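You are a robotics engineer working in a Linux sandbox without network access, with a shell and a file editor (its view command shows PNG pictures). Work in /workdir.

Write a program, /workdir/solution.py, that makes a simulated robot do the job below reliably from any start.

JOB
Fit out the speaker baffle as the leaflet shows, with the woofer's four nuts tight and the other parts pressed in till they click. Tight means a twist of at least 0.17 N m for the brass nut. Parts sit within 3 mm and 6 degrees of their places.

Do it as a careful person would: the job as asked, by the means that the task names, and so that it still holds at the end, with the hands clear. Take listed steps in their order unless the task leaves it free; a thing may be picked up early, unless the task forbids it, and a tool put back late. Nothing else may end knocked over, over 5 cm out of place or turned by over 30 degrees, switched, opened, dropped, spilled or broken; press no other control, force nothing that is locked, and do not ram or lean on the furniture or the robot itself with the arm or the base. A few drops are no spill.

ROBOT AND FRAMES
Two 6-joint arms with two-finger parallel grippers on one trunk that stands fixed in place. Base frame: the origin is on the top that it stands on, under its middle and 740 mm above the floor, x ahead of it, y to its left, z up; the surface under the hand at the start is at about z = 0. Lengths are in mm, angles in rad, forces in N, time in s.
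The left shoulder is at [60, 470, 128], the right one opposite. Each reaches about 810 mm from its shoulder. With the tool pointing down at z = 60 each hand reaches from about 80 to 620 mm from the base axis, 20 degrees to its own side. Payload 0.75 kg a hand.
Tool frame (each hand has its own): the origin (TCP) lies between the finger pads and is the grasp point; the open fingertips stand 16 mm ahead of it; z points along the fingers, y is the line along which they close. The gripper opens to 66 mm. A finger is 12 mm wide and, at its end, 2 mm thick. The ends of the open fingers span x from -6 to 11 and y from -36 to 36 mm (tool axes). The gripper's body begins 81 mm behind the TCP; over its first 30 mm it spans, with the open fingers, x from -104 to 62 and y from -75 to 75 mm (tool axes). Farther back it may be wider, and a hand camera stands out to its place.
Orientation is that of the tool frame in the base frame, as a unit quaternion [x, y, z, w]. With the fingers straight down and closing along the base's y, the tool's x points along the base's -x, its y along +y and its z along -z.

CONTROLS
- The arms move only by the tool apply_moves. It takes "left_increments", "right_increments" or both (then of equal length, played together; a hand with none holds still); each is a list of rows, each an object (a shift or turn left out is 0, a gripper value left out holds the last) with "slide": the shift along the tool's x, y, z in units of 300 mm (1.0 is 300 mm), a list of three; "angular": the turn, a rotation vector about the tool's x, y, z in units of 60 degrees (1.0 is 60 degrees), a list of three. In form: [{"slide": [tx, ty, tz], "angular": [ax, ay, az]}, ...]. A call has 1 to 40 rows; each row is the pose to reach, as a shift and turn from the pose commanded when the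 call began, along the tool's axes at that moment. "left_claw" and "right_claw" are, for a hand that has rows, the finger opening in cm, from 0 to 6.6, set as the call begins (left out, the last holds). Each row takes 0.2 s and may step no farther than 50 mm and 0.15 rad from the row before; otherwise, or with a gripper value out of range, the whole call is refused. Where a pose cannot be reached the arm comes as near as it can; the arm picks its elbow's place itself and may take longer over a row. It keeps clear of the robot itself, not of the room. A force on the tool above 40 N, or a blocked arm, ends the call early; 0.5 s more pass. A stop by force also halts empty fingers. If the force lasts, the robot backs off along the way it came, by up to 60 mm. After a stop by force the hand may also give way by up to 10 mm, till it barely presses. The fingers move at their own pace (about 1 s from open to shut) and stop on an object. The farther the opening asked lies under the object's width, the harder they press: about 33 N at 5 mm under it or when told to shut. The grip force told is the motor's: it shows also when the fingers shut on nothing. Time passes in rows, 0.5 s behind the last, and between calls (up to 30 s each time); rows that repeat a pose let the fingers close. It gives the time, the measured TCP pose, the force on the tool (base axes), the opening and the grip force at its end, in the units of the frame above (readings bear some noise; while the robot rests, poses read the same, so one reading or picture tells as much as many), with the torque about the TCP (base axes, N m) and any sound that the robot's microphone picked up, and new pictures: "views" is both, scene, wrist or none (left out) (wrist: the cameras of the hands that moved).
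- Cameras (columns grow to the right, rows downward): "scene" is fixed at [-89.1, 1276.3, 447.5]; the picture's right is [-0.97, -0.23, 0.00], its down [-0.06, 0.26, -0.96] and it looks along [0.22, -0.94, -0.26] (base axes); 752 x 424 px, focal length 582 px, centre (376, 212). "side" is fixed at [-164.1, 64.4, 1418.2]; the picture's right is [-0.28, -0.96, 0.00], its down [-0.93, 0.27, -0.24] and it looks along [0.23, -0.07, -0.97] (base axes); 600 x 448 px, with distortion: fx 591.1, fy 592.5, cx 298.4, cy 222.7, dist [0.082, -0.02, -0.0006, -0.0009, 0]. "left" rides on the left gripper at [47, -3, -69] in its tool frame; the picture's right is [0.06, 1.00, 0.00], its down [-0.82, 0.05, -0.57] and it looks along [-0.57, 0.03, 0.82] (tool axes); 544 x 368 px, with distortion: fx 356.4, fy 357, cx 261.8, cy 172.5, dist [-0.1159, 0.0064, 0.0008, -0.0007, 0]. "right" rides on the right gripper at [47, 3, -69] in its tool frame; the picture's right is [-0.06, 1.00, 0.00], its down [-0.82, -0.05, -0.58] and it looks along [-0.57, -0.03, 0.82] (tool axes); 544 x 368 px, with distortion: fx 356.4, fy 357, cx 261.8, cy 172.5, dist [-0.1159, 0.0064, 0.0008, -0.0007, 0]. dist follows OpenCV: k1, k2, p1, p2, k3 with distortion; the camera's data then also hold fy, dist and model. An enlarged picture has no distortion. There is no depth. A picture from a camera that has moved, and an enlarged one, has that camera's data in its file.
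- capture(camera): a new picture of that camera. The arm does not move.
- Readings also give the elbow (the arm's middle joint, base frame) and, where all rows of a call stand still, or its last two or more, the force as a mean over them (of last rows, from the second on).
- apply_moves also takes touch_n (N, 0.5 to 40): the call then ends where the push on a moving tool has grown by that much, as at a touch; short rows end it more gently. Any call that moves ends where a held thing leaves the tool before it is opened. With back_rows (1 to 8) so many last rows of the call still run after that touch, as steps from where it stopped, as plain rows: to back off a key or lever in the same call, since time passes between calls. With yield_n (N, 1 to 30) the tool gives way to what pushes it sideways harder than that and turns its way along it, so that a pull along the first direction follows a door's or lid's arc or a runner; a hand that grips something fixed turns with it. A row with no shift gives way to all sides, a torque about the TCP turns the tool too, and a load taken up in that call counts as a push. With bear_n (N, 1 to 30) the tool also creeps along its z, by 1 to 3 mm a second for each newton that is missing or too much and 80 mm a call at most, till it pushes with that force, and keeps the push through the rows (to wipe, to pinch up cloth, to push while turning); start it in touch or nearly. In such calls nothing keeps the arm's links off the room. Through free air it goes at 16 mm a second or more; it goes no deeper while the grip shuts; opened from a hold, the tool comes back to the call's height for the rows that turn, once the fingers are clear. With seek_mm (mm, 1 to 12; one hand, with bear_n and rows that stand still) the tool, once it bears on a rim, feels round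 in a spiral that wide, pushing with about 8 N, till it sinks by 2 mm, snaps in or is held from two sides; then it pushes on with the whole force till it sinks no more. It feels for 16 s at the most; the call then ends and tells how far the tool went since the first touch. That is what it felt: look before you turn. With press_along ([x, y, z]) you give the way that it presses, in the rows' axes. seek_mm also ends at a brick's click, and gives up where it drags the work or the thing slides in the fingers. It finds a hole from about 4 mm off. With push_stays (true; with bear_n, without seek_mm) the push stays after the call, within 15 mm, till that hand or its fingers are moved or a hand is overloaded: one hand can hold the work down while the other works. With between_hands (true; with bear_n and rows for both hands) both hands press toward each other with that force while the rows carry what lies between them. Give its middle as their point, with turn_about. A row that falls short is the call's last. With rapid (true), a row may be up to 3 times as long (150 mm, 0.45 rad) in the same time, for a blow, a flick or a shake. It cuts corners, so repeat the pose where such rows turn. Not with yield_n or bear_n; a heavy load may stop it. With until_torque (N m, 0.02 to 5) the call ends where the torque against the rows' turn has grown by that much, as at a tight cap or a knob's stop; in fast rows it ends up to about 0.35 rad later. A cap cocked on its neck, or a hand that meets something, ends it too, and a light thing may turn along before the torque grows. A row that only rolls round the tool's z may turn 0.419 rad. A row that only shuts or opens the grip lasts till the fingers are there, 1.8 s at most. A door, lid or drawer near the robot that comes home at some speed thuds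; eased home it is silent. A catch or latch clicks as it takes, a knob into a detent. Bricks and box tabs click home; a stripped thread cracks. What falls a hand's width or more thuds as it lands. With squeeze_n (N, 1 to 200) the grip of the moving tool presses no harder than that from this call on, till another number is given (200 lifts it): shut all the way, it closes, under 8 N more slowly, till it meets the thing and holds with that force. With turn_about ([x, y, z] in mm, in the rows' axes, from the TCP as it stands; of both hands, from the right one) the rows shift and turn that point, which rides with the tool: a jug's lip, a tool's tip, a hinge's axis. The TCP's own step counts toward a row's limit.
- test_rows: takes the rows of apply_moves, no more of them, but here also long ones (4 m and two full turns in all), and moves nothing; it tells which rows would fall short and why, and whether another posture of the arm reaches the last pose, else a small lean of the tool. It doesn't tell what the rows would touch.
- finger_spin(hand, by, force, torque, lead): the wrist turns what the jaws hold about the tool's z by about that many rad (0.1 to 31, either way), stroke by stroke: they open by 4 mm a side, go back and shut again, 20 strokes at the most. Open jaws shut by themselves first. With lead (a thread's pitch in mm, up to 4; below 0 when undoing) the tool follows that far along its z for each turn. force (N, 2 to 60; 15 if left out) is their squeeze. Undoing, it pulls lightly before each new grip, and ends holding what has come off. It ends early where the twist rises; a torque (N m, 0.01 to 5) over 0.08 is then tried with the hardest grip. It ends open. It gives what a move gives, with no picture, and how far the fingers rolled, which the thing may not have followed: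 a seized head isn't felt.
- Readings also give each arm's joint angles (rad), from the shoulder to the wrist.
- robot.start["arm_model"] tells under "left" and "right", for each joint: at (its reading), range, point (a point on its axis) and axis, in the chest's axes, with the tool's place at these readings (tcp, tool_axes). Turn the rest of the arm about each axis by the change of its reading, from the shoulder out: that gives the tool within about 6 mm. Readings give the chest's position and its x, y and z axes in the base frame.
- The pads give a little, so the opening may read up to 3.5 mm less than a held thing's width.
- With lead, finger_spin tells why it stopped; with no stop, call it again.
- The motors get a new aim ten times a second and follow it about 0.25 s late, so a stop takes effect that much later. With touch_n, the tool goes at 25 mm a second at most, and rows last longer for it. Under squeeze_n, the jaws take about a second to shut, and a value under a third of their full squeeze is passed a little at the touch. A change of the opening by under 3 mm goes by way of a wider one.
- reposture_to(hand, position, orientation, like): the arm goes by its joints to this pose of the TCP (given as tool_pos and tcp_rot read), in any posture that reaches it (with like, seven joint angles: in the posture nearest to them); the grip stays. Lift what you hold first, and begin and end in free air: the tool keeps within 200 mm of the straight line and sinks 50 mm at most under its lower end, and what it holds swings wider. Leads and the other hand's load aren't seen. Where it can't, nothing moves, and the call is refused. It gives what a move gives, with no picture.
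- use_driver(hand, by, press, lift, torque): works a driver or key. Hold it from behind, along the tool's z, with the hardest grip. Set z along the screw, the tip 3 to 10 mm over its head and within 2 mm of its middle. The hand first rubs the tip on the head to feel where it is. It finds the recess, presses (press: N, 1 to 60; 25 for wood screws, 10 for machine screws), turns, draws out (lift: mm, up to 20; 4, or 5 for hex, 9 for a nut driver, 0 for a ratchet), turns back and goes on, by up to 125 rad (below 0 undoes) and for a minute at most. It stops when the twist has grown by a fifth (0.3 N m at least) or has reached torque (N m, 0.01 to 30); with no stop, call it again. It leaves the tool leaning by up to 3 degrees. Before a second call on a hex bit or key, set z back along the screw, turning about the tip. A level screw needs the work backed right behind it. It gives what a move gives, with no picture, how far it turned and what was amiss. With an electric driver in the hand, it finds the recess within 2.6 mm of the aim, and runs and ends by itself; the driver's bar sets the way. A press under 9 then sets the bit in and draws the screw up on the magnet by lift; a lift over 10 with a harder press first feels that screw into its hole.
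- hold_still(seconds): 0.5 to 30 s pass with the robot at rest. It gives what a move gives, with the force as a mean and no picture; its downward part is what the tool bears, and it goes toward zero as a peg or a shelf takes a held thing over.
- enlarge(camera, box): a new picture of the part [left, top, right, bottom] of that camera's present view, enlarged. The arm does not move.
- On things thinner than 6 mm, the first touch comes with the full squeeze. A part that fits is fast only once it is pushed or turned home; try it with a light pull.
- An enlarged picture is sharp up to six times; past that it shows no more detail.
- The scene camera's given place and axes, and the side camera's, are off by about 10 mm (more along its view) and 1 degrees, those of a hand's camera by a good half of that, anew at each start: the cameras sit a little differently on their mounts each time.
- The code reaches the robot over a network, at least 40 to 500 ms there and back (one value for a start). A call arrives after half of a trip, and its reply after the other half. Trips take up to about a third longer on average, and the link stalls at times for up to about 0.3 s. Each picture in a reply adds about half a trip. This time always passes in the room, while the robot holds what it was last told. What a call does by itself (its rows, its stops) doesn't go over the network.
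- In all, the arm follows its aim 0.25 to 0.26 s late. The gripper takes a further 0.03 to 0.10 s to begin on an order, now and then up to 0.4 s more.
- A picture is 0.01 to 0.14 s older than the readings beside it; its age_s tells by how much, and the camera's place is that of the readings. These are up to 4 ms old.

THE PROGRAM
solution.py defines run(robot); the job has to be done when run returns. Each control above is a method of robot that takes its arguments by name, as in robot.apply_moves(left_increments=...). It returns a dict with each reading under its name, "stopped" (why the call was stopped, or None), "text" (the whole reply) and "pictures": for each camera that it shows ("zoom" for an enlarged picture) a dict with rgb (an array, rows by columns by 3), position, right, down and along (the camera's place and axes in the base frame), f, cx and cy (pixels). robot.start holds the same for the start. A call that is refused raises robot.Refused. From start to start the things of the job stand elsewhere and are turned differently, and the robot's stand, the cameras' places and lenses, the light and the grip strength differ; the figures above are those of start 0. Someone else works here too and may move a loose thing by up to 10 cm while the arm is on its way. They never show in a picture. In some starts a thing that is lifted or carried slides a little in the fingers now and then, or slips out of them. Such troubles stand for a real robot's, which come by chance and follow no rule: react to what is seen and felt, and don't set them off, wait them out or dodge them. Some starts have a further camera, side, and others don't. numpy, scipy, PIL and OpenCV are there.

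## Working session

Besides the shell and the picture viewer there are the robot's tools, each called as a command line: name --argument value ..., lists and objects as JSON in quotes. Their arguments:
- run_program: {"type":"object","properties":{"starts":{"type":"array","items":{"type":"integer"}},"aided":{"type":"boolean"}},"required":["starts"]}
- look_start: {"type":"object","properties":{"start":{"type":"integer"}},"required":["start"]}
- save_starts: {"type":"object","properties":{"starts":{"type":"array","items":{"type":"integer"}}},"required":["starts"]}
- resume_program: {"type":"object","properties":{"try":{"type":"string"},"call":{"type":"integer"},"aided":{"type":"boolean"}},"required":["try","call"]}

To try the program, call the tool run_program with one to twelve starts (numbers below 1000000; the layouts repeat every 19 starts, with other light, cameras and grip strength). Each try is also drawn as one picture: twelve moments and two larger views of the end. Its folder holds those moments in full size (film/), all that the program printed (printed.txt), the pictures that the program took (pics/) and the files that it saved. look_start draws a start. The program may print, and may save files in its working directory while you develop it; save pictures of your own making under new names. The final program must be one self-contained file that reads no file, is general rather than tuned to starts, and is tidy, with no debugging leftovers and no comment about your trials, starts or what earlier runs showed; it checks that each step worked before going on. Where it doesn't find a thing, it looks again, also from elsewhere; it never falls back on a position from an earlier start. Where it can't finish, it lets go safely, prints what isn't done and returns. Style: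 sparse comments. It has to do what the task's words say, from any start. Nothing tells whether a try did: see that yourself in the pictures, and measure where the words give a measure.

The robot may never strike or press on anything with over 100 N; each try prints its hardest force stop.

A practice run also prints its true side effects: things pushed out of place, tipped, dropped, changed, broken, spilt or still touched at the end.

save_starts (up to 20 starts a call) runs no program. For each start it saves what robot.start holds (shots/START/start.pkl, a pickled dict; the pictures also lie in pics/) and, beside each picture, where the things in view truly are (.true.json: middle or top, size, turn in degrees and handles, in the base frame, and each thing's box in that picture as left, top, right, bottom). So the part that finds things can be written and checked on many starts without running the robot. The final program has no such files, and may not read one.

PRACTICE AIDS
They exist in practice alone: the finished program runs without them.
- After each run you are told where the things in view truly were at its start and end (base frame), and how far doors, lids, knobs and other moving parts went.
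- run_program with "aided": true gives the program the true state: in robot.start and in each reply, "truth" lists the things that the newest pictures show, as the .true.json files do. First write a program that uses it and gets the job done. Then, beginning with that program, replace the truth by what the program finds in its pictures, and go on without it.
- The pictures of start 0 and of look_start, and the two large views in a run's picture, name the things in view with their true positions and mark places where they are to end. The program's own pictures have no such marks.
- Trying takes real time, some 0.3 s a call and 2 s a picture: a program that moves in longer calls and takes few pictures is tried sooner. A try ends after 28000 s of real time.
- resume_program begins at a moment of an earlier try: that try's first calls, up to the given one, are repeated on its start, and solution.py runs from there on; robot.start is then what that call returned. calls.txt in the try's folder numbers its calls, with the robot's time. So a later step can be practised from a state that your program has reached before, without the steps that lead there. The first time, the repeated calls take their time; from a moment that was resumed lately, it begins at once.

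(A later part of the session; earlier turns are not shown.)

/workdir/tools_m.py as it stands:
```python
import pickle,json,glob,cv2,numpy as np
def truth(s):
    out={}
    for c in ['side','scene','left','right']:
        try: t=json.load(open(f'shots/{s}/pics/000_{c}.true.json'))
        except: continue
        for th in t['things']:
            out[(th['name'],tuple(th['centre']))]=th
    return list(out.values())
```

```bash
cd /workdir; python3 -c "
from tools_m import *
for s in range(19):
    print('---',s)
    for t in sorted(truth(s),key=lambda t:t['name']): print('  ',t['name'],[round(x) for x in t['centre']],t.get('yaw'),t.get('tilt'),t.get('foot_top_z'), {k:v for k,v in t.items() if k not in ('name','centre','size','yaw','tilt','foot_top_z','box')} or '')
" > tmp/truth.txt; sed -n '120,400p' tmp/truth.txt
```

```text
--- 7
   blue t-shirt [545, -514, 60] None None None {'corners': [[431.0, -568.0, 9.0], [619.0, -570.0, 6.0], [617.0, -441.0, 53.0], [445.0, -431.0, 35.0]], 'top_z': 167.0}
   brass nut [467, 30, 9] 39.0 0 [0.0, 17.0] 
   brass nut [172, 261, 9] -127.0 0 [0.0, 17.0] 
   brass nut [146, 317, 9] -111.0 0 [0.0, 17.0] 
   brass nut [313, 389, 9] -134.0 180 [0.0, 17.0] 
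   crossover board [342, -240, 22] -90.0 0 [9.0, 35.0] 
   large capacitor [399, -383, 26] 17.0 0 [9.0, 43.0] 
   large coil [338, -351, 20] -123.0 0 [9.0, 31.0] 
   port tube [223, -478, 18] -172.0 92 [-8.0, 45.0] 
   resistor [165, -126, 8] -161.0 0 [0.0, 15.0] 
   small capacitor [213, -355, 22] 162.0 0 [9.0, 35.0] 
   small coil [286, -414, 13] -167.0 20 [-1.0, 28.0] 
   speaker baffle [315, -20, 29] -90.0 0 [9.0, 49.0] 
   speaker board [330, -20, 5] -90.0 0 [0.0, 9.0] 
   tweeter [413, -315, 25] -90.0 0 [9.0, 40.0] 
   woofer [375, 245, 38] -86.0 0 [9.0, 67.0] 
--- 8
   brass nut [269, 484, 18] 73.0 0 [9.0, 26.0] 
   brass nut [175, 555, 9] 70.0 0 [0.0, 17.0] 
   brass nut [322, 628, 9] 65.0 0 [0.0, 17.0] 
   brass nut [289, 558, 18] -116.0 0 [9.0, 26.0] 
   crossover board [342, -40, 22] -90.0 0 [9.0, 35.0] 
   large capacitor [135, -176, 17] 7.0 0 [0.0, 34.0] 
   large coil [331, -139, 20] -31.0 0 [9.0, 31.0] 
   port tube [207, -256, 33] -127.0 0 [0.0, 66.0] 
   resistor [221, -176, 17] -112.0 0 [9.0, 24.0] 
   small capacitor [336, -277, 13] 116.0 0 [0.0, 26.0] 
   small coil [462, 87, 15] 66.0 30 [-3.0, 33.0] 
   speaker baffle [315, 180, 29] -90.0 0 [9.0, 49.0] 
   speaker board [330, 180, 5] -90.0 0 [0.0, 9.0] 
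   speaker leaflet [597, 179, 133] -89.0 0 [0.0, 265.0] 
   tweeter [413, -115, 25] -90.0 0 [9.0, 40.0] 
   woofer [375, 445, 38] -86.0 0 [9.0, 67.0] 
--- 9
   brass nut [276, 71, 18] 119.0 0 [9.0, 26.0] 
   brass nut [176, 187, 9] 65.0 0 [0.0, 17.0] 
   brass nut [163, 93, 9] 136.0 0 [0.0, 17.0] 
   brass nut [221, 109, 18] -120.0 0 [9.0, 26.0] 
   crossover board [342, -440, 22] -90.0 0 [9.0, 35.0] 
   large capacitor [241, -642, 17] 7.0 0 [0.0, 34.0] 
   large coil [342, -510, 20] -90.0 0 [9.0, 31.0] 
   laundry tub [535, 273, 40] -90.0 0 [0.0, 80.0] 
   port tube [350, -591, 42] 172.0 0 [9.0, 75.0] 
   red t-shirt [538, 268, 50] None None None {'corners': [[439.0, 352.0, 6.0], [462.0, 195.0, 52.0], [644.0, 207.0, 18.0], [664.0, 348.0, 19.0]], 'top_z': 147.0}
   resistor [294, -588, 17] -40.0 0 [9.0, 24.0] 
   small capacitor [294, -519, 22] 47.0 0 [9.0, 35.0] 
   small coil [107, -613, 9] -132.0 0 [0.0, 18.0] 
   speaker baffle [385, -238, 29] -91.0 0 [9.0, 49.0] 
   tweeter [413, -515, 25] -90.0 0 [9.0, 40.0] 
   woofer [375, 45, 38] -86.0 0 [9.0, 67.0] 
--- 10
   brass nut [94, 135, 9] -93.0 0 [0.0, 17.0] 
   brass nut [302, 211, 9] 164.0 0 [0.0, 17.0] 
   brass nut [206, 70, 18] -179.0 0 [9.0, 26.0] 
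   brass nut [225, 175, 9] 173.0 0 [0.0, 17.0] 
   crossover board [369, -430, 22] 86.0 0 [9.0, 35.0] 
   large capacitor [241, -581, 26] -70.0 0 [9.0, 43.0] 
   large coil [342, -510, 20] -90.0 0 [9.0, 31.0] 
   laundry tub [535, 273, 40] -90.0 0 [0.0, 80.0] 
   port tube [365, -575, 42] -90.0 0 [9.0, 75.0] 
   red t-shirt [538, 268, 50] None None None {'corners': [[438.0, 352.0, 6.0], [461.0, 195.0, 52.0], [644.0, 207.0, 18.0], [664.0, 348.0, 19.0]], 'top_z': 147.0}
   resistor [288, -626, 8] 71.0 0 [0.0, 15.0] 
   small capacitor [218, -647, 13] -109.0 0 [0.0, 26.0] 
   small coil [93, -579, 9] -117.0 0 [0.0, 18.0] 
   speaker baffle [315, -220, 29] -90.0 0 [9.0, 49.0] 
   tweeter [413, -515, 25] -90.0 0 [9.0, 40.0] 
   woofer [375, 45, 38] -86.0 0 [9.0, 67.0] 
--- 11
   brass nut [210, 453, 18] 91.0 0 [9.0, 26.0] 
   brass nut [290, 502, 9] -27.0 0 [0.0, 17.0] 
   brass nut [168, 361, 9] -92.0 0 [0.0, 17.0] 
   brass nut [267, 315, 18] 13.0 0 [9.0, 26.0] 
   crossover board [342, -140, 22] -90.0 0 [9.0, 35.0] 
   large capacitor [467, -16, 17] 134.0 0 [0.0, 34.0] 
   large coil [342, -210, 20] -90.0 0 [9.0, 31.0] 
   port tube [387, -271, 42] 19.0 0 [9.0, 75.0] 
   resistor [306, -370, 8] -65.0 0 [0.0, 15.0] 
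   small capacitor [183, -275, 8] 77.0 90 [-2.0, 17.0] 
   small coil [249, -284, 18] 85.0 0 [9.0, 27.0] 
   speaker baffle [315, 80, 29] -90.0 0 [9.0, 49.0] 
   speaker board [330, 80, 5] -90.0 0 [0.0, 9.0] 
   speaker leaflet [611, 117, 133] -91.0 0 [0.0, 265.0] 
   tweeter [224, -382, 16] -52.0 0 [0.0, 31.0] 
   woofer [375, 345, 38] -86.0 0 [9.0, 67.0] 
--- 12
   brass nut [210, 30, 18] -90.0 0 [9.0, 26.0] 
   brass nut [178, 185, 18] -75.0 0 [9.0, 26.0] 
   brass nut [235, 234, 9] 20.0 0 [0.0, 17.0] 
   brass nut [71, 181, 9] -145.0 0 [0.0, 17.0] 
   crossover board [292, -390, 22] -90.0 0 [9.0, 35.0] 
   large capacitor [220, -578, 17] 175.0 0 [0.0, 34.0] 
   large coil [292, -460, 20] -90.0 0 [9.0, 31.0] 
   laundry tub [485, 323, 40] -90.0 0 [0.0, 80.0] 
   port tube [317, -543, 42] -1.0 0 [9.0, 75.0] 
   red t-shirt [488, 318, 50] None None None {'corners': [[389.0, 402.0, 6.0], [412.0, 245.0, 52.0], [594.0, 257.0, 18.0], [614.0, 398.0, 19.0]], 'top_z': 147.0}
   resistor [232, -525, 17] -180.0 0 [9.0, 24.0] 
   small capacitor [208, -635, 13] -27.0 0 [0.0, 26.0] 
   small coil [102, -613, 9] -62.0 0 [0.0, 18.0] 
   speaker baffle [265, -170, 29] -90.0 0 [9.0, 49.0] 
   tweeter [363, -465, 25] -90.0 0 [9.0, 40.0] 
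   woofer [325, 95, 38] -86.0 0 [9.0, 67.0] 
--- 13
   brass nut [469, -143, 9] -157.0 0 [0.0, 17.0] 
   brass nut [347, 155, 18] -33.0 0 [9.0, 26.0] 
   brass nut [117, 169, 9] -40.0 0 [0.0, 17.0] 
   brass nut [99, 49, 9] 2.0 0 [0.0, 17.0] 
   crossover board [342, -440, 22] -90.0 0 [9.0, 35.0] 
   large capacitor [373, -528, 26] 169.0 0 [9.0, 43.0] 
   large coil [91, -605, 11] 15.0 0 [0.0, 22.0] 
   port tube [284, -703, 33] -67.0 0 [0.0, 66.0] 
   red t-shirt [538, 268, 50] None None None {'corners': [[439.0, 352.0, 6.0], [462.0, 195.0, 52.0], [644.0, 207.0, 18.0], [664.0, 348.0, 19.0]], 'top_z': 147.0}
   resistor [361, -592, 17] -118.0 0 [9.0, 24.0] 
   small capacitor [289, -500, 22] 78.0 0 [9.0, 35.0] 
   small coil [159, -293, 9] 28.0 0 [0.0, 18.0] 
   speaker baffle [315, -220, 29] -90.0 0 [9.0, 49.0] 
   speaker board [330, -220, 5] -90.0 0 [0.0, 9.0] 
   tweeter [229, -625, 16] -163.0 0 [0.0, 31.0] 
   woofer [375, 45, 38] -86.0 0 [9.0, 67.0] 
--- 14
   brass nut [440, -12, 18] -16.0 0 [9.0, 26.0] 
   brass nut [172, 348, 9] -122.0 0 [0.0, 17.0] 
   brass nut [341, 342, 18] 60.0 0 [9.0, 26.0] 
   brass nut [215, 380, 9] -3.0 0 [0.0, 17.0] 
   crossover board [342, -240, 22] -90.0 0 [9.0, 35.0] 
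   large capacitor [335, -373, 26] 77.0 0 [9.0, 43.0] 
   large coil [342, -310, 20] -90.0 0 [9.0, 31.0] 
   port tube [284, -464, 33] 100.0 0 [0.0, 66.0] 
   resistor [231, -404, 15] -141.0 30 [0.0, 31.0] 
   small capacitor [464, -183, 13] -63.0 0 [0.0, 26.0] 
   small coil [156, -9, 9] -135.0 0 [0.0, 18.0] 
   speaker baffle [315, -20, 29] -90.0 0 [9.0, 49.0] 
   speaker board [330, -20, 5] -90.0 0 [0.0, 9.0] 
   speaker leaflet [598, -4, 133] -87.0 0 [0.0, 265.0] 
   tweeter [413, -315, 25] -90.0 0 [9.0, 40.0] 
   woofer [375, 245, 38] -86.0 0 [9.0, 67.0] 
--- 15
   brass nut [452, -65, 18] 116.0 0 [9.0, 26.0] 
   brass nut [219, 92, 18] -170.0 0 [9.0, 26.0] 
   brass nut [278, 249, 9] 98.0 0 [0.0, 17.0] 
   brass nut [128, 115, 9] 157.0 0 [0.0, 17.0] 
   crossover board [342, -440, 22] -90.0 0 [9.0, 35.0] 
   large capacitor [216, -628, 17] -10.0 0 [0.0, 34.0] 
   large coil [344, -530, 20] -145.0 0 [9.0, 31.0] 
   laundry tub [535, 273, 40] -90.0 0 [0.0, 80.0] 
   port tube [305, -618, 33] 11.0 0 [0.0, 66.0] 
   red t-shirt [538, 268, 50] None None None {'corners': [[439.0, 352.0, 6.0], [462.0, 195.0, 52.0], [644.0, 207.0, 18.0], [664.0, 348.0, 19.0]], 'top_z': 147.0}
   resistor [161, -600, 8] 101.0 0 [0.0, 15.0] 
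   small capacitor [474, -417, 8] -84.0 90 [-2.0, 17.0] 
   small coil [278, -505, 18] -90.0 0 [9.0, 27.0] 
   speaker baffle [315, -220, 29] -90.0 0 [9.0, 49.0] 
   tweeter [462, -331, 23] -12.0 27 [-5.0, 50.0] 
   woofer [346, 86, 38] -2.0 0 [9.0, 67.0] 
--- 16
   brass nut [350, 556, 18] 152.0 0 [9.0, 26.0] 
   brass nut [129, 78, 9] -6.0 0 [0.0, 17.0] 
   brass nut [478, 281, 9] -130.0 0 [0.0, 17.0] 
   brass nut [253, 492, 18] -87.0 0 [9.0, 26.0] 
   crossover board [342, -40, 22] -90.0 0 [9.0, 35.0] 
   large capacitor [262, -225, 11] -177.0 90 [-4.0, 26.0] 
   large coil [342, -110, 20] -90.0 0 [9.0, 31.0] 
   port tube [126, -177, 33] -105.0 0 [0.0, 66.0] 
   resistor [334, -166, 17] -154.0 0 [9.0, 24.0] 
   small capacitor [289, -155, 22] 160.0 0 [9.0, 35.0] 
   small coil [272, -263, 9] -92.0 0 [0.0, 18.0] 
   speaker baffle [315, 180, 29] -90.0 0 [9.0, 49.0] 
   speaker board [330, 180, 5] -90.0 0 [0.0, 9.0] 
   speaker leaflet [610, 160, 133] -90.0 0 [0.0, 265.0] 
   tweeter [463, 66, 23] -95.0 25 [-3.0, 49.0] 
   woofer [375, 445, 38] -86.0 0 [9.0, 67.0] 
--- 17
   brass nut [137, -208, 9] -100.0 0 [0.0, 17.0] 
   brass nut [103, 161, 9] -83.0 0 [0.0, 17.0] 
   brass nut [282, 236, 9] 90.0 0 [0.0, 17.0] 
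   brass nut [237, 63, 18] -76.0 0 [9.0, 26.0] 
   crossover board [342, -440, 22] -90.0 0 [9.0, 35.0] 
   large capacitor [339, -578, 26] -14.0 0 [9.0, 43.0] 
   large coil [305, -516, 20] -12.0 0 [9.0, 31.0] 
   laundry tub [535, 273, 40] -90.0 0 [0.0, 80.0] 
   port tube [251, -708, 33] 49.0 0 [0.0, 66.0] 
   red t-shirt [538, 268, 50] None None None {'corners': [[439.0, 352.0, 6.0], [462.0, 195.0, 52.0], [644.0, 207.0, 18.0], [664.0, 348.0, 19.0]], 'top_z': 147.0}
   resistor [295, -580, 17] 87.0 0 [9.0, 24.0] 
   small capacitor [185, -542, 8] -98.0 90 [-1.0, 18.0] 
   speaker baffle [315, -220, 29] -90.0 0 [9.0, 49.0] 
   speaker board [330, -220, 5] -90.0 0 [0.0, 9.0] 
   tweeter [413, -515, 25] -90.0 0 [9.0, 40.0] 
   woofer [345, 54, 38] -178.0 0 [9.0, 67.0] 
--- 18
   blue t-shirt [495, -264, 60] None None None {'corners': [[381.0, -318.0, 9.0], [569.0, -320.0, 6.0], [567.0, -191.0, 53.0], [395.0, -181.0, 35.0]], 'top_z': 167.0}
   brass nut [124, 600, 9] -128.0 0 [0.0, 17.0] 
   brass nut [248, 633, 9] -77.0 0 [0.0, 17.0] 
   brass nut [317, 596, 18] -172.0 0 [9.0, 26.0] 
   brass nut [48, 644, 9] 10.0 0 [0.0, 17.0] 
   crossover board [292, 10, 22] -90.0 0 [9.0, 35.0] 
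   large capacitor [245, -118, 26] -90.0 0 [9.0, 43.0] 
   large coil [292, -60, 20] -90.0 0 [9.0, 31.0] 
   laundry tub [485, -263, 40] -90.0 0 [0.0, 80.0] 
   port tube [173, -232, 18] -180.0 92 [-2.0, 39.0] 
   resistor [108, 275, 8] -71.0 0 [0.0, 15.0] 
   small capacitor [383, 62, 22] 165.0 0 [9.0, 35.0] 
   small coil [180, -106, 18] -166.0 0 [9.0, 27.0] 
   speaker baffle [265, 230, 29] -90.0 0 [9.0, 49.0] 
   tweeter [255, -227, 16] 90.0 0 [0.0, 31.0] 
   woofer [325, 495, 38] -86.0 0 [9.0, 67.0] 
```

View /workdir/tmp/side0.png

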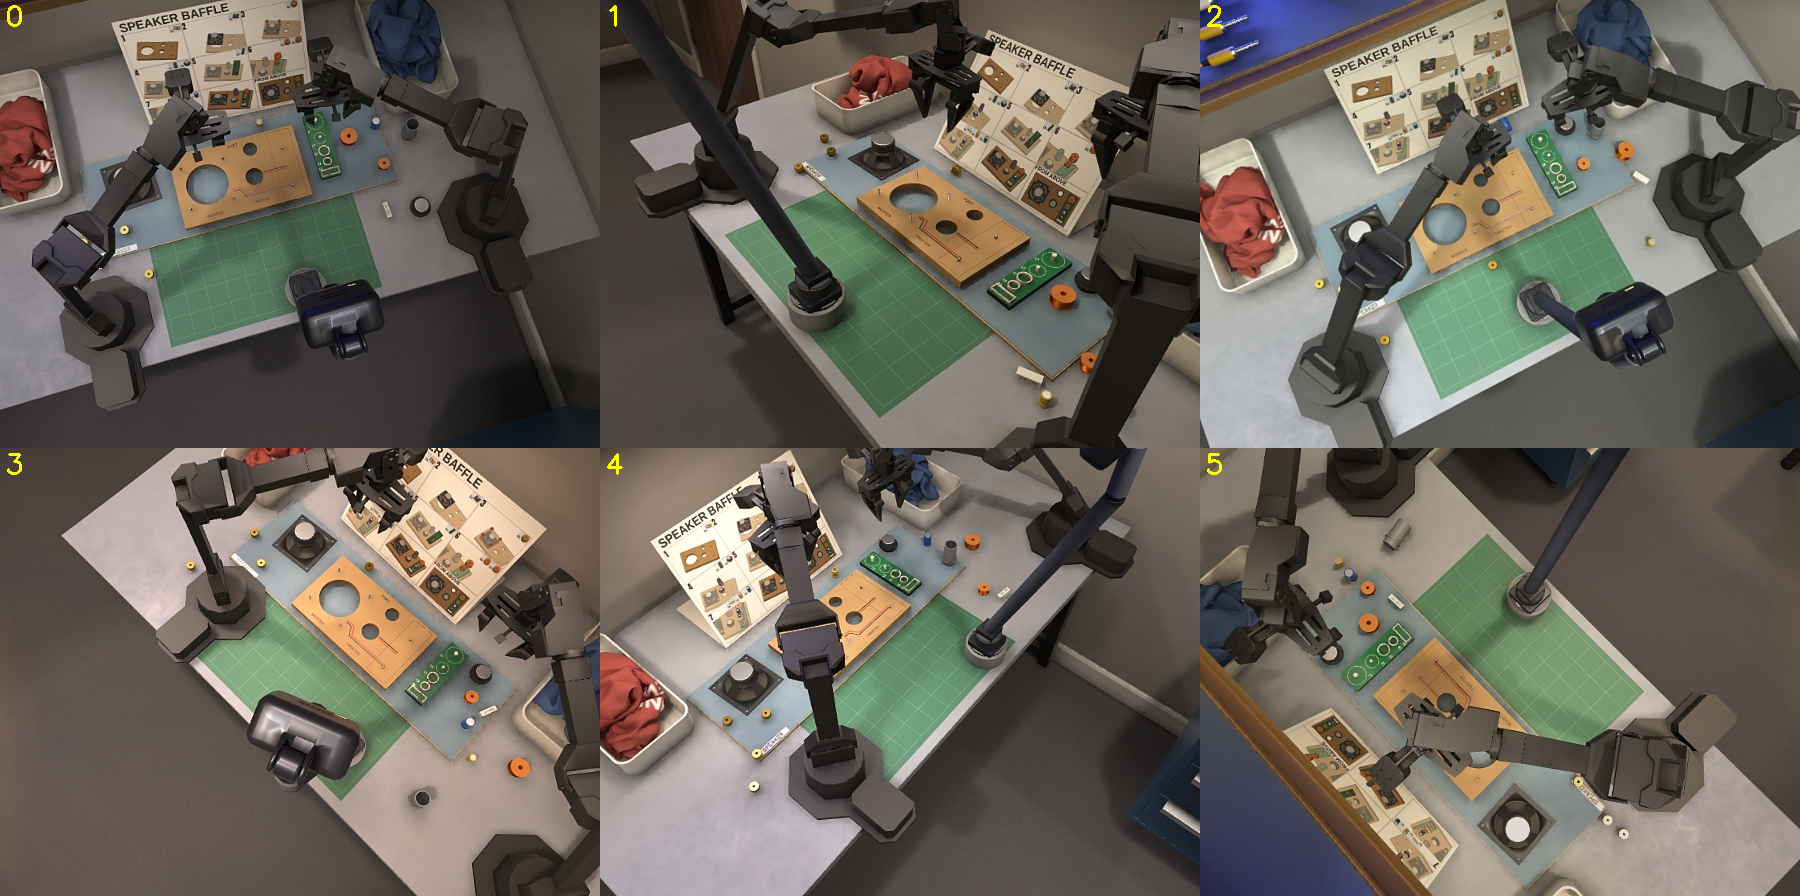

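View /workdir/tmp/side1.png

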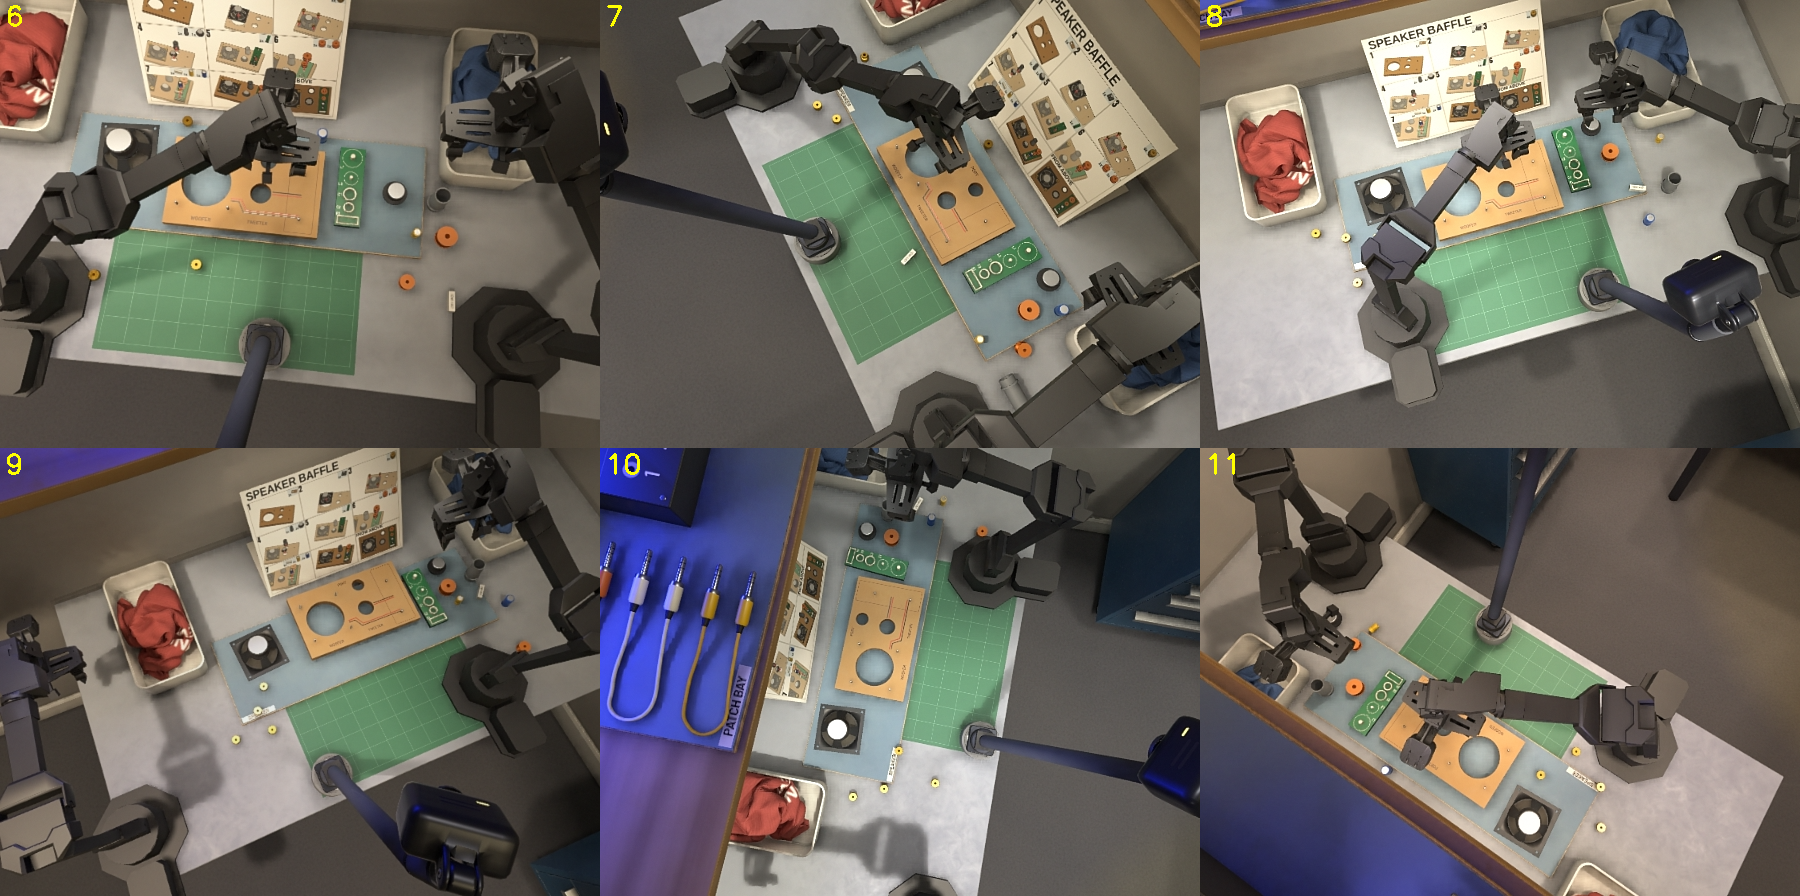

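View /workdir/tmp/side2.png

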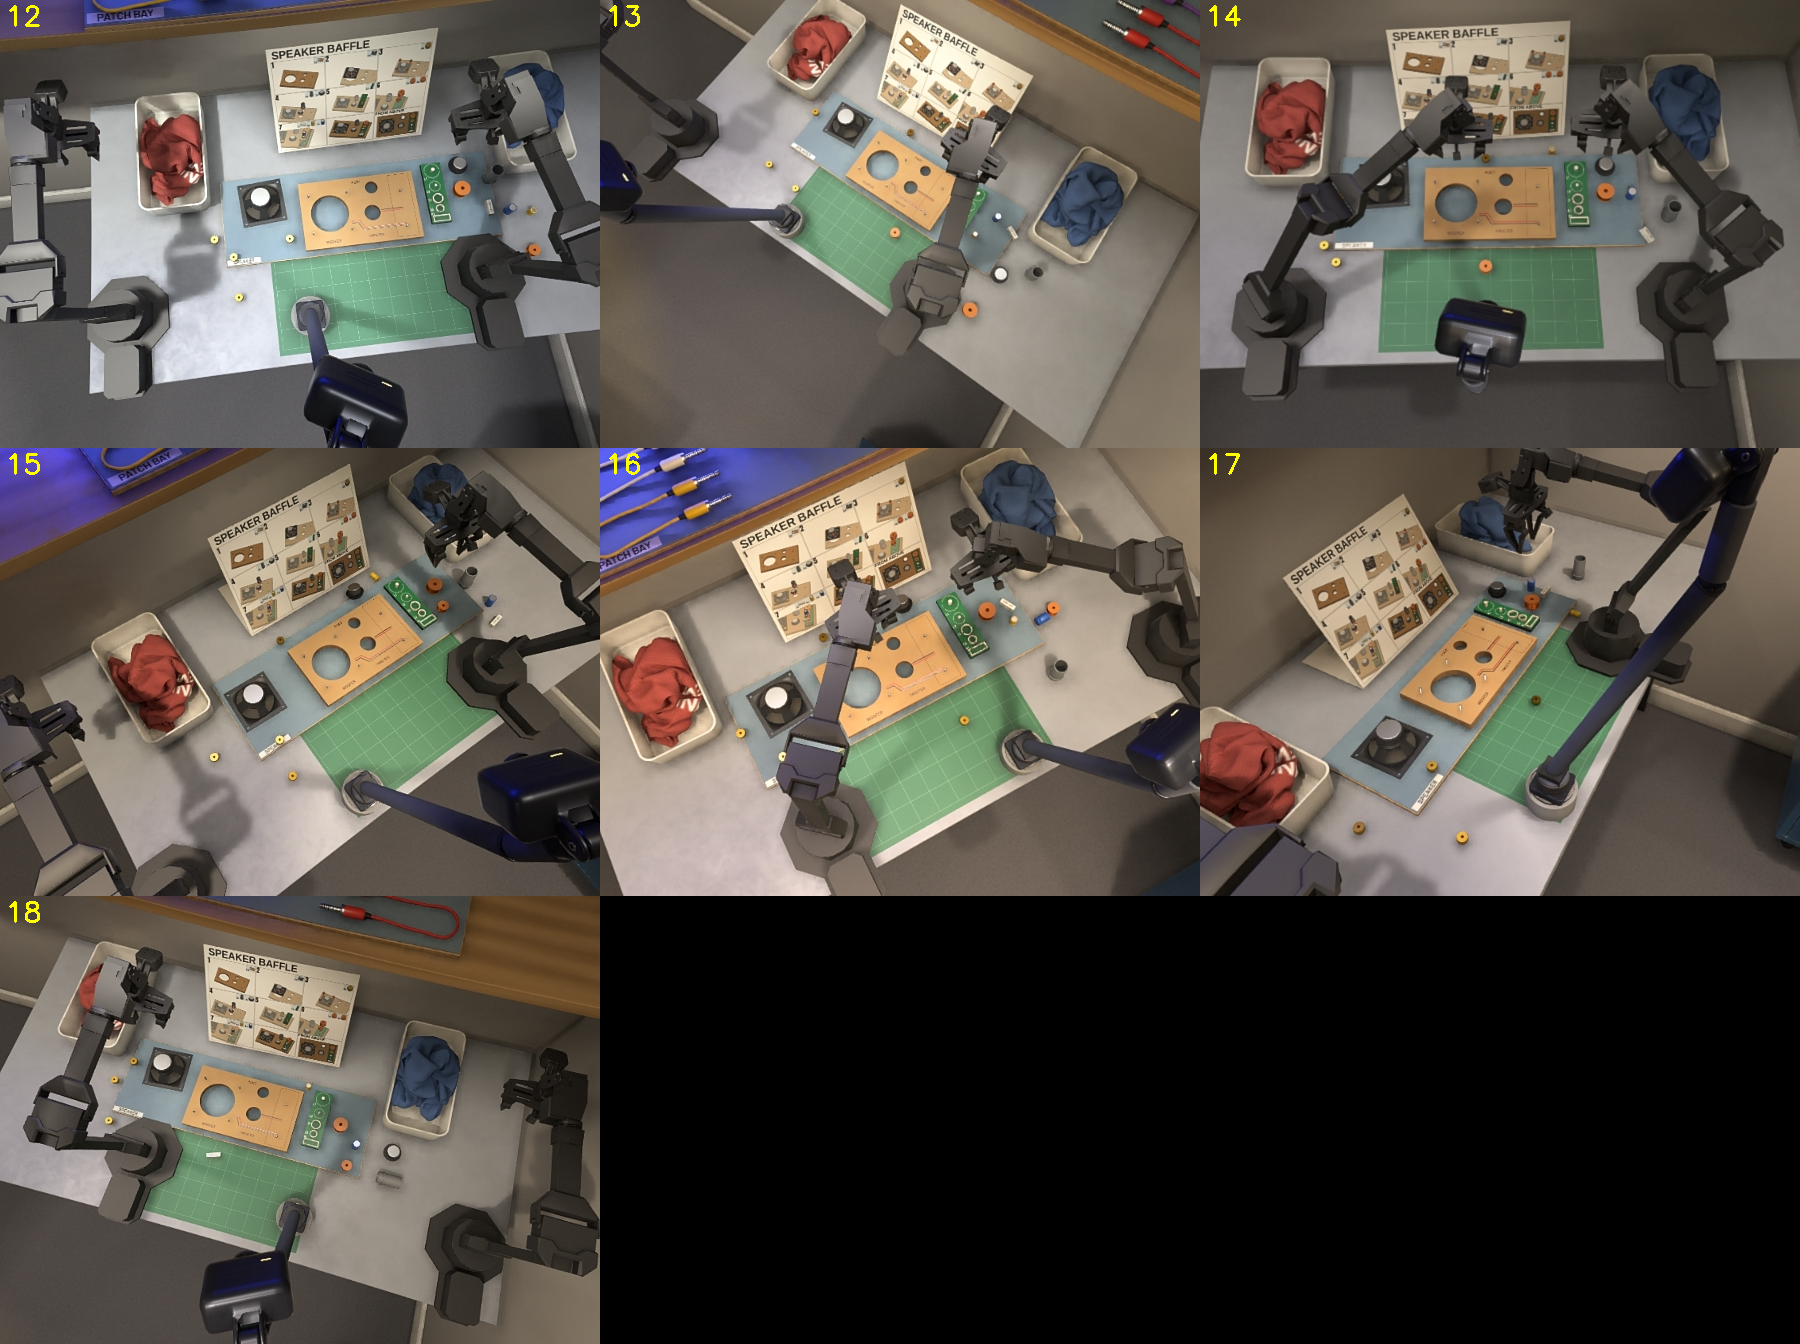

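```bash
cd /workdir; cat > solution.py <<'E'
import numpy as np, cv2, time
def run(robot):
    print([k for k in robot.start], [a for a in dir(robot) if not a.startswith('_')])
    boxes={'all':[255,20,445,160],'a':[262,40,330,95],'b':[320,35,388,90],'c':[376,30,444,85],
           'd':[265,80,333,130],'e':[320,75,388,125],'f':[370,70,438,120],'g':[270,110,338,160],'h':[320,105,388,155],'i':[365,100,433,150],
           'baffle':[290,160,460,260]}
    for k,b in boxes.items():
        r=robot.enlarge(camera='side',box=b)
        p=r['pictures']['zoom']
        print(k,{a:(v.shape if a=='rgb' else v) for a,v in p.items()}, r.get('time'), list(r.keys()))
        cv2.imwrite(f'z_{k}.png',p['rgb'][:,:,::-1])
    print(r['text'])
    print(robot.start.get('truth'))
E
```

```text
(no output)
```

run_program --starts '[12]' --aided true

```text
start 12: the program ran to its end; ended at 3 s after 11 calls; force stops 0; side effects: none; picture: runs/002_start12/film.png
truly, at the start (base frame, mm): speaker baffle middle [265.0, -170.0, 29.0], turned -90.0 degrees; woofer middle [325.0, 95.0, 38.0], turned -86.0 degrees; brass nut middle [210.0, 30.0, 18.0], turned -90.0 degrees; brass nut middle [178.0, 185.0, 18.0], turned -75.0 degrees; brass nut middle [235.0, 234.0, 9.0], turned 20.0 degrees; brass nut middle [71.0, 181.0, 9.0], turned -145.0 degrees; tweeter middle [363.0, -465.0, 25.0], turned -90.0 degrees; port tube middle [317.0, -543.0, 42.0], turned -1.0 degrees; crossover board middle [292.0, -390.0, 22.0], turned -90.0 degrees; large coil middle [292.0, -460.0, 20.0], turned -90.0 degrees; small coil middle [102.0, -613.0, 9.0], turned -62.0 degrees; large capacitor middle [220.0, -578.0, 17.0], turned 175.0 degrees; small capacitor middle [208.0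, -635.0, 13.0], turned -27.0 degrees; resistor middle [232.0, -525.0, 17.0], turned -180.0 degrees; red t-shirt middle [488.0, 318.0, 50.0]; laundry tub middle [485.0, 323.0, 40.0], turned -90.0 degrees
truly, at the end (base frame, mm): speaker baffle middle [265.0, -170.0, 29.0], turned -90.0 degrees; woofer middle [325.0, 95.0, 38.0], turned -86.0 degrees; brass nut middle [210.0, 30.0, 18.0], turned -90.0 degrees; brass nut middle [178.0, 185.0, 18.0], turned -75.0 degrees; brass nut middle [235.0, 234.0, 9.0], turned 20.0 degrees; brass nut middle [71.0, 181.0, 9.0], turned -145.0 degrees; tweeter middle [363.0, -465.0, 25.0], turned -90.0 degrees; port tube middle [317.0, -543.0, 42.0], turned -1.0 degrees; crossover board middle [292.0, -390.0, 22.0], turned -90.0 degrees; large coil middle [292.0, -460.0, 20.0], turned -90.0 degrees; small coil middle [102.0, -613.0, 9.0], turned -62.0 degrees; large capacitor middle [220.0, -578.0, 17.0], turned 175.0 degrees; small capacitor middle [208.0, -635.0, 13.0], turned -27.0 degrees; resistor middle [232.0, -525.0, 17.0], turned -180.0 degrees; red t-shirt middle [488.0, 318.0, 50.0]; laundry tub middle [485.0, 323.0, 40.0], turned -90.0 degrees
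2543]), 'along': array([ 0.2521, -0.0332, -0.9671]), 'f': 1549.5, 'cx': 29.7, 'cy': 268.2, 'age_s': 0.044, 'rgb': (447, 600, 3)} None ['stopped', 'text', '3.56 times; it has an f, cx and cy of its own', 'truth', 'pictures']
3.56 times; it has an f, cx and cy of its own
[{'name': 'speaker baffle', 'centre': [265.0, -170.0, 29.0], 'size': [320.0, 190.0, 40.0], 'yaw': -90.0, 'tilt': 0, 'foot_top_z': [9.0, 49.0]}, {'name': 'woofer', 'centre': [325.0, 95.0, 38.0], 'size': [124.0, 124.0, 58.0], 'yaw': -86.0, 'tilt': 0, 'foot_top_z': [9.0, 67.0]}, {'name': 'brass nut', 'centre': [210.0, 30.0, 18.0], 'size': [22.0, 22.0, 17.0], 'yaw': -90.0, 'tilt': 0, 'foot_top_z': [9.0, 26.0]}, {'name': 'brass nut', 'centre': [178.0, 185.0, 18.0], 'size': [22.0, 22.0, 17.0], 'yaw': -75.0, 'tilt': 0, 'foot_top_z': [9.0, 26.0]}, {'name': 'brass nut', 'centre': [235.0, 234.0, 9.0], 'size': [22.0, 22.0, 17.0], 'yaw': 20.0, 'tilt': 0, 'foot_top_z': [0.0, 17.0]}, {'name': 'brass nut', 'centre': [71.0, 181.0, 9.0], 'size': [22.0, 22.0, 17.0], 'yaw': -145.0, 'tilt': 0, 'foot_top_z': [0.0, 17.0]}, {'name': 'tweeter', 'centre': [363.0, -465.0, 25.0], 'size': [52.0, 52.0, 31.0], 'yaw': -90.0, 'tilt': 0, 'foot_top_z': [9.0, 40.0]}, {'name': 'port tube', 'centre': [317.0, -543.0, 42.0], 'size': [40.0, 38.0, 66.0], 'yaw': -1.0, 'tilt': 0, 'foot_top_z': [9.0, 75.0]}, {'name': 'crossover board', 'centre': [292.0, -390.0, 22.0], 'size': [54.0, 174.0, 26.0], 'yaw': -90.0, 'tilt': 0, 'foot_top_z': [9.0, 35.0]}, {'name': 'large coil', 'centre': [292.0, -460.0, 20.0], 'size': [42.0, 42.0, 22.0], 'yaw': -90.0, 'tilt': 0, 'foot_top_z': [9.0, 31.0]}, {'name': 'small coil', 'centre': [102.0, -613.0, 9.0], 'size': [30.0, 30.0, 18.0], 'yaw': -62.0, 'tilt': 0, 'foot_top_z': [0.0, 18.0]}, {'name': 'large capacitor', 'centre':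 [220.0, -578.0, 17.0], 'size': [22.0, 22.0, 34.0], 'yaw': 175.0, 'tilt': 0, 'foot_top_z': [0.0, 34.0]}, {'name': 'small capacitor', 'centre': [208.0, -635.0, 13.0], 'size': [16.0, 16.0, 26.0], 'yaw': -27.0, 'tilt': 0, 'foot_top_z': [0.0, 26.0]}, {'name': 'resistor', 'centre': [232.0, -525.0, 17.0], 'size': [40.0, 12.0, 15.0], 'yaw': -180.0, 'tilt': 0, 'foot_top_z': [9.0, 24.0]}, {'name': 'red t-shirt', 'centre': [488.0, 318.0, 50.0], 'corners': [[389.0, 402.0, 6.0], [412.0, 245.0, 52.0], [594.0, 257.0, 18.0], [614.0, 398.0, 19.0]], 'top_z': 147.0}, {'name': 'laundry tub', 'centre': [485.0, 323.0, 40.0], 'size': [175.0, 330.0, 80.0], 'yaw': -90.0, 'tilt': 0, 'foot_top_z': [0.0, 80.0]}]
```

```bash
cd /workdir; ls -R runs/002_start12 | head -60; cat runs/002_start12/calls.txt; head -c 1500 runs/002_start12/printed.txt
```

```text
runs/002_start12:
calls.txt
film
film.png
pics
printed.txt
solution.py
z_a.png
z_all.png
z_b.png
z_baffle.png
z_c.png
z_d.png
z_e.png
z_f.png
z_g.png
z_h.png
z_i.png

runs/002_start12/film:
00_0s.png
01_0s.png
02_0s.png
03_0s.png
04_0s.png
05_0s.png
06_3s.png
07_3s.png
08_3s.png
09_3s.png
10_3s.png
11_3s.png

runs/002_start12/pics:
000_left.json
000_left.png
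000_right.json
000_right.png
000_scene.json
000_scene.png
000_side.json
000_side.png
001_zoom.json
001_zoom.png
002_zoom.json
002_zoom.png
003_zoom.json
003_zoom.png
004_zoom.json
004_zoom.png
005_zoom.json
005_zoom.png
006_zoom.json
006_zoom.png
007_zoom.json
007_zoom.png
008_zoom.json
008_zoom.png
009_zoom.json
009_zoom.png
1 0.1 s enlarge
2 0.4 s enlarge
3 0.6 s enlarge
4 0.9 s enlarge
5 1.1 s enlarge
6 1.3 s enlarge
7 1.6 s enlarge
8 1.8 s enlarge
9 2.0 s enlarge
10 2.3 s enlarge
11 2.6 s enlarge
['stopped', 'text', 'time', 'left_tool_pos', 'left_tcp_rot', 'left_contact_force', 'left_moment', 'left_grip_width', 'left_finger_force', 'left_joint angles', 'left_elbow', 'right_tool_pos', 'right_tcp_rot', 'right_contact_force', 'right_moment', 'right_grip_width', 'right_finger_force', 'right_joint angles', 'right_elbow', 'chest position', 'chest axes', 'truth', 'pictures', 'arm_model'] ['Refused', 'start']
all {'position': array([ -60.4,   30.4, 1182.9]), 'right': array([-0.1306, -0.9914,  0.    ]), 'down': array([-0.9589,  0.1263, -0.2543]), 'along': array([ 0.2521, -0.0332, -0.9671]), 'f': 1384.9, 'cx': 137.7, 'cy': 638.0, 'age_s': 0.045, 'rgb': (447, 600, 3)} None ['stopped', 'text', '3.18 times; it has an f, cx and cy of its own', 'truth', 'pictures']
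a {'position': array([ -60.4,   30.4, 1182.9]), 'right': array([-0.1306, -0.9914,  0.    ]), 'down': array([-0.9589,  0.1263, -0.2543]), 'along': array([ 0.2521, -0.0332, -0.9671]), 'f': 3645.0, 'cx': 319.4, 'cy': 1506.0, 'age_s': 0.015, 'rgb': (447, 600, 3)} None ['stopped', 'text', '8.38 times; it has an f, cx and cy of its own', 'truth', 'pictures']
b {'position': array([ -60.4,   30.4, 1182.9]), 'right': array([-0.1306, -0.9914,  0.    ]), 'down': array([-0.9589,  0.1263, -0.2543]), 'along': array([ 0.2521, -0.0332, -0.9671]), 'f': 3634.2, 'cx': -159.8, 'cy': 1541.2, 'age_s': 0.045, 'rgb': (447, 600, 3)} None ['stopped', 'text', '8.35 times; it has an f, cx and cy of its own', 'truth', 'pictures']
c {'position': array
```

View /workdir/runs/002_start12/z_all.png

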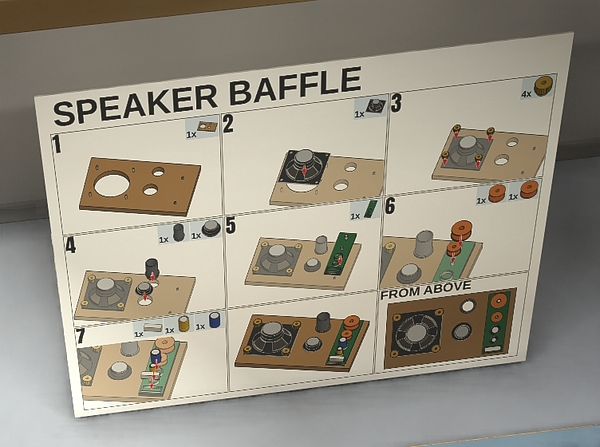

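View /workdir/runs/002_start12/z_baffle.png

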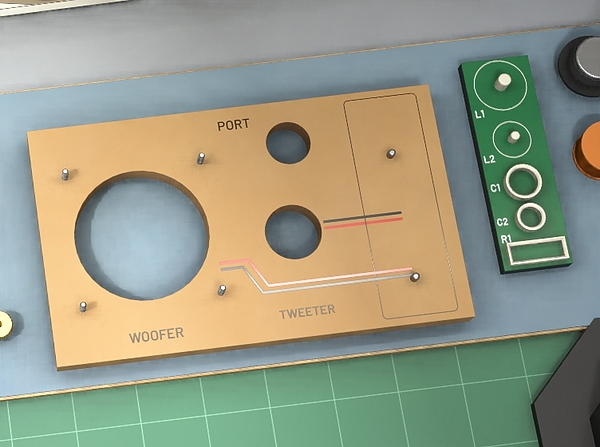

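look_start --start 12

```text
time: 0.0
left_tool_pos: [397.3, 470.0, 267.0]
left_tcp_rot: [0.001, 1.0, 0.001, -0.004]
left_contact_force: [-0.1, 0.6, -0.5]
left_moment: [-0.01, 0.0, 0.03]
left_grip_width: 65.9
left_finger_force: 0.1
left_joint angles: [0.002, -0.063, 0.0, 1.515, -0.002, 1.698, 0.0]
left_elbow: [100.6, 470.5, 431.6]
right_tool_pos: [334.3, -405.2, 271.7]
right_tcp_rot: [0.0, 1.0, -0.002, -0.003]
right_contact_force: [0.1, -0.8, -0.4]
right_moment: [-0.02, 0.01, -0.01]
right_grip_width: 65.6
right_finger_force: 0.0
right_joint angles: [0.232, -0.243, 0.0, 1.688, 0.0, 1.705, 0.23]
right_elbow: [47.2, -473.0, 435.1]
chest position: [0.1, 0.1, 127.9]
chest axes: [[1.0, 0.0, 0.0], [0.0, 1.0, 0.0], [0.0, 0.0, 1.0]]
pictures: runs/003_start12/pics/000_scene.png, runs/003_start12/pics/000_right.png, runs/003_start12/pics/000_left.png, runs/003_start12/pics/000_side.png
```

```bash
cd /workdir/runs/002_start12; python3 -c "
import cv2,numpy as np
ims=[cv2.imread(f'z_{k}.png') for k in 'bcdefghi']
ims=[cv2.resize(i,None,fx=0.8,fy=0.8,interpolation=cv2.INTER_AREA) for i in ims]
cv2.imwrite('/workdir/tmp/leaf.png',np.vstack([np.hstack(ims[:4]),np.hstack(ims[4:])]))
"
```

```text
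(no output)
```

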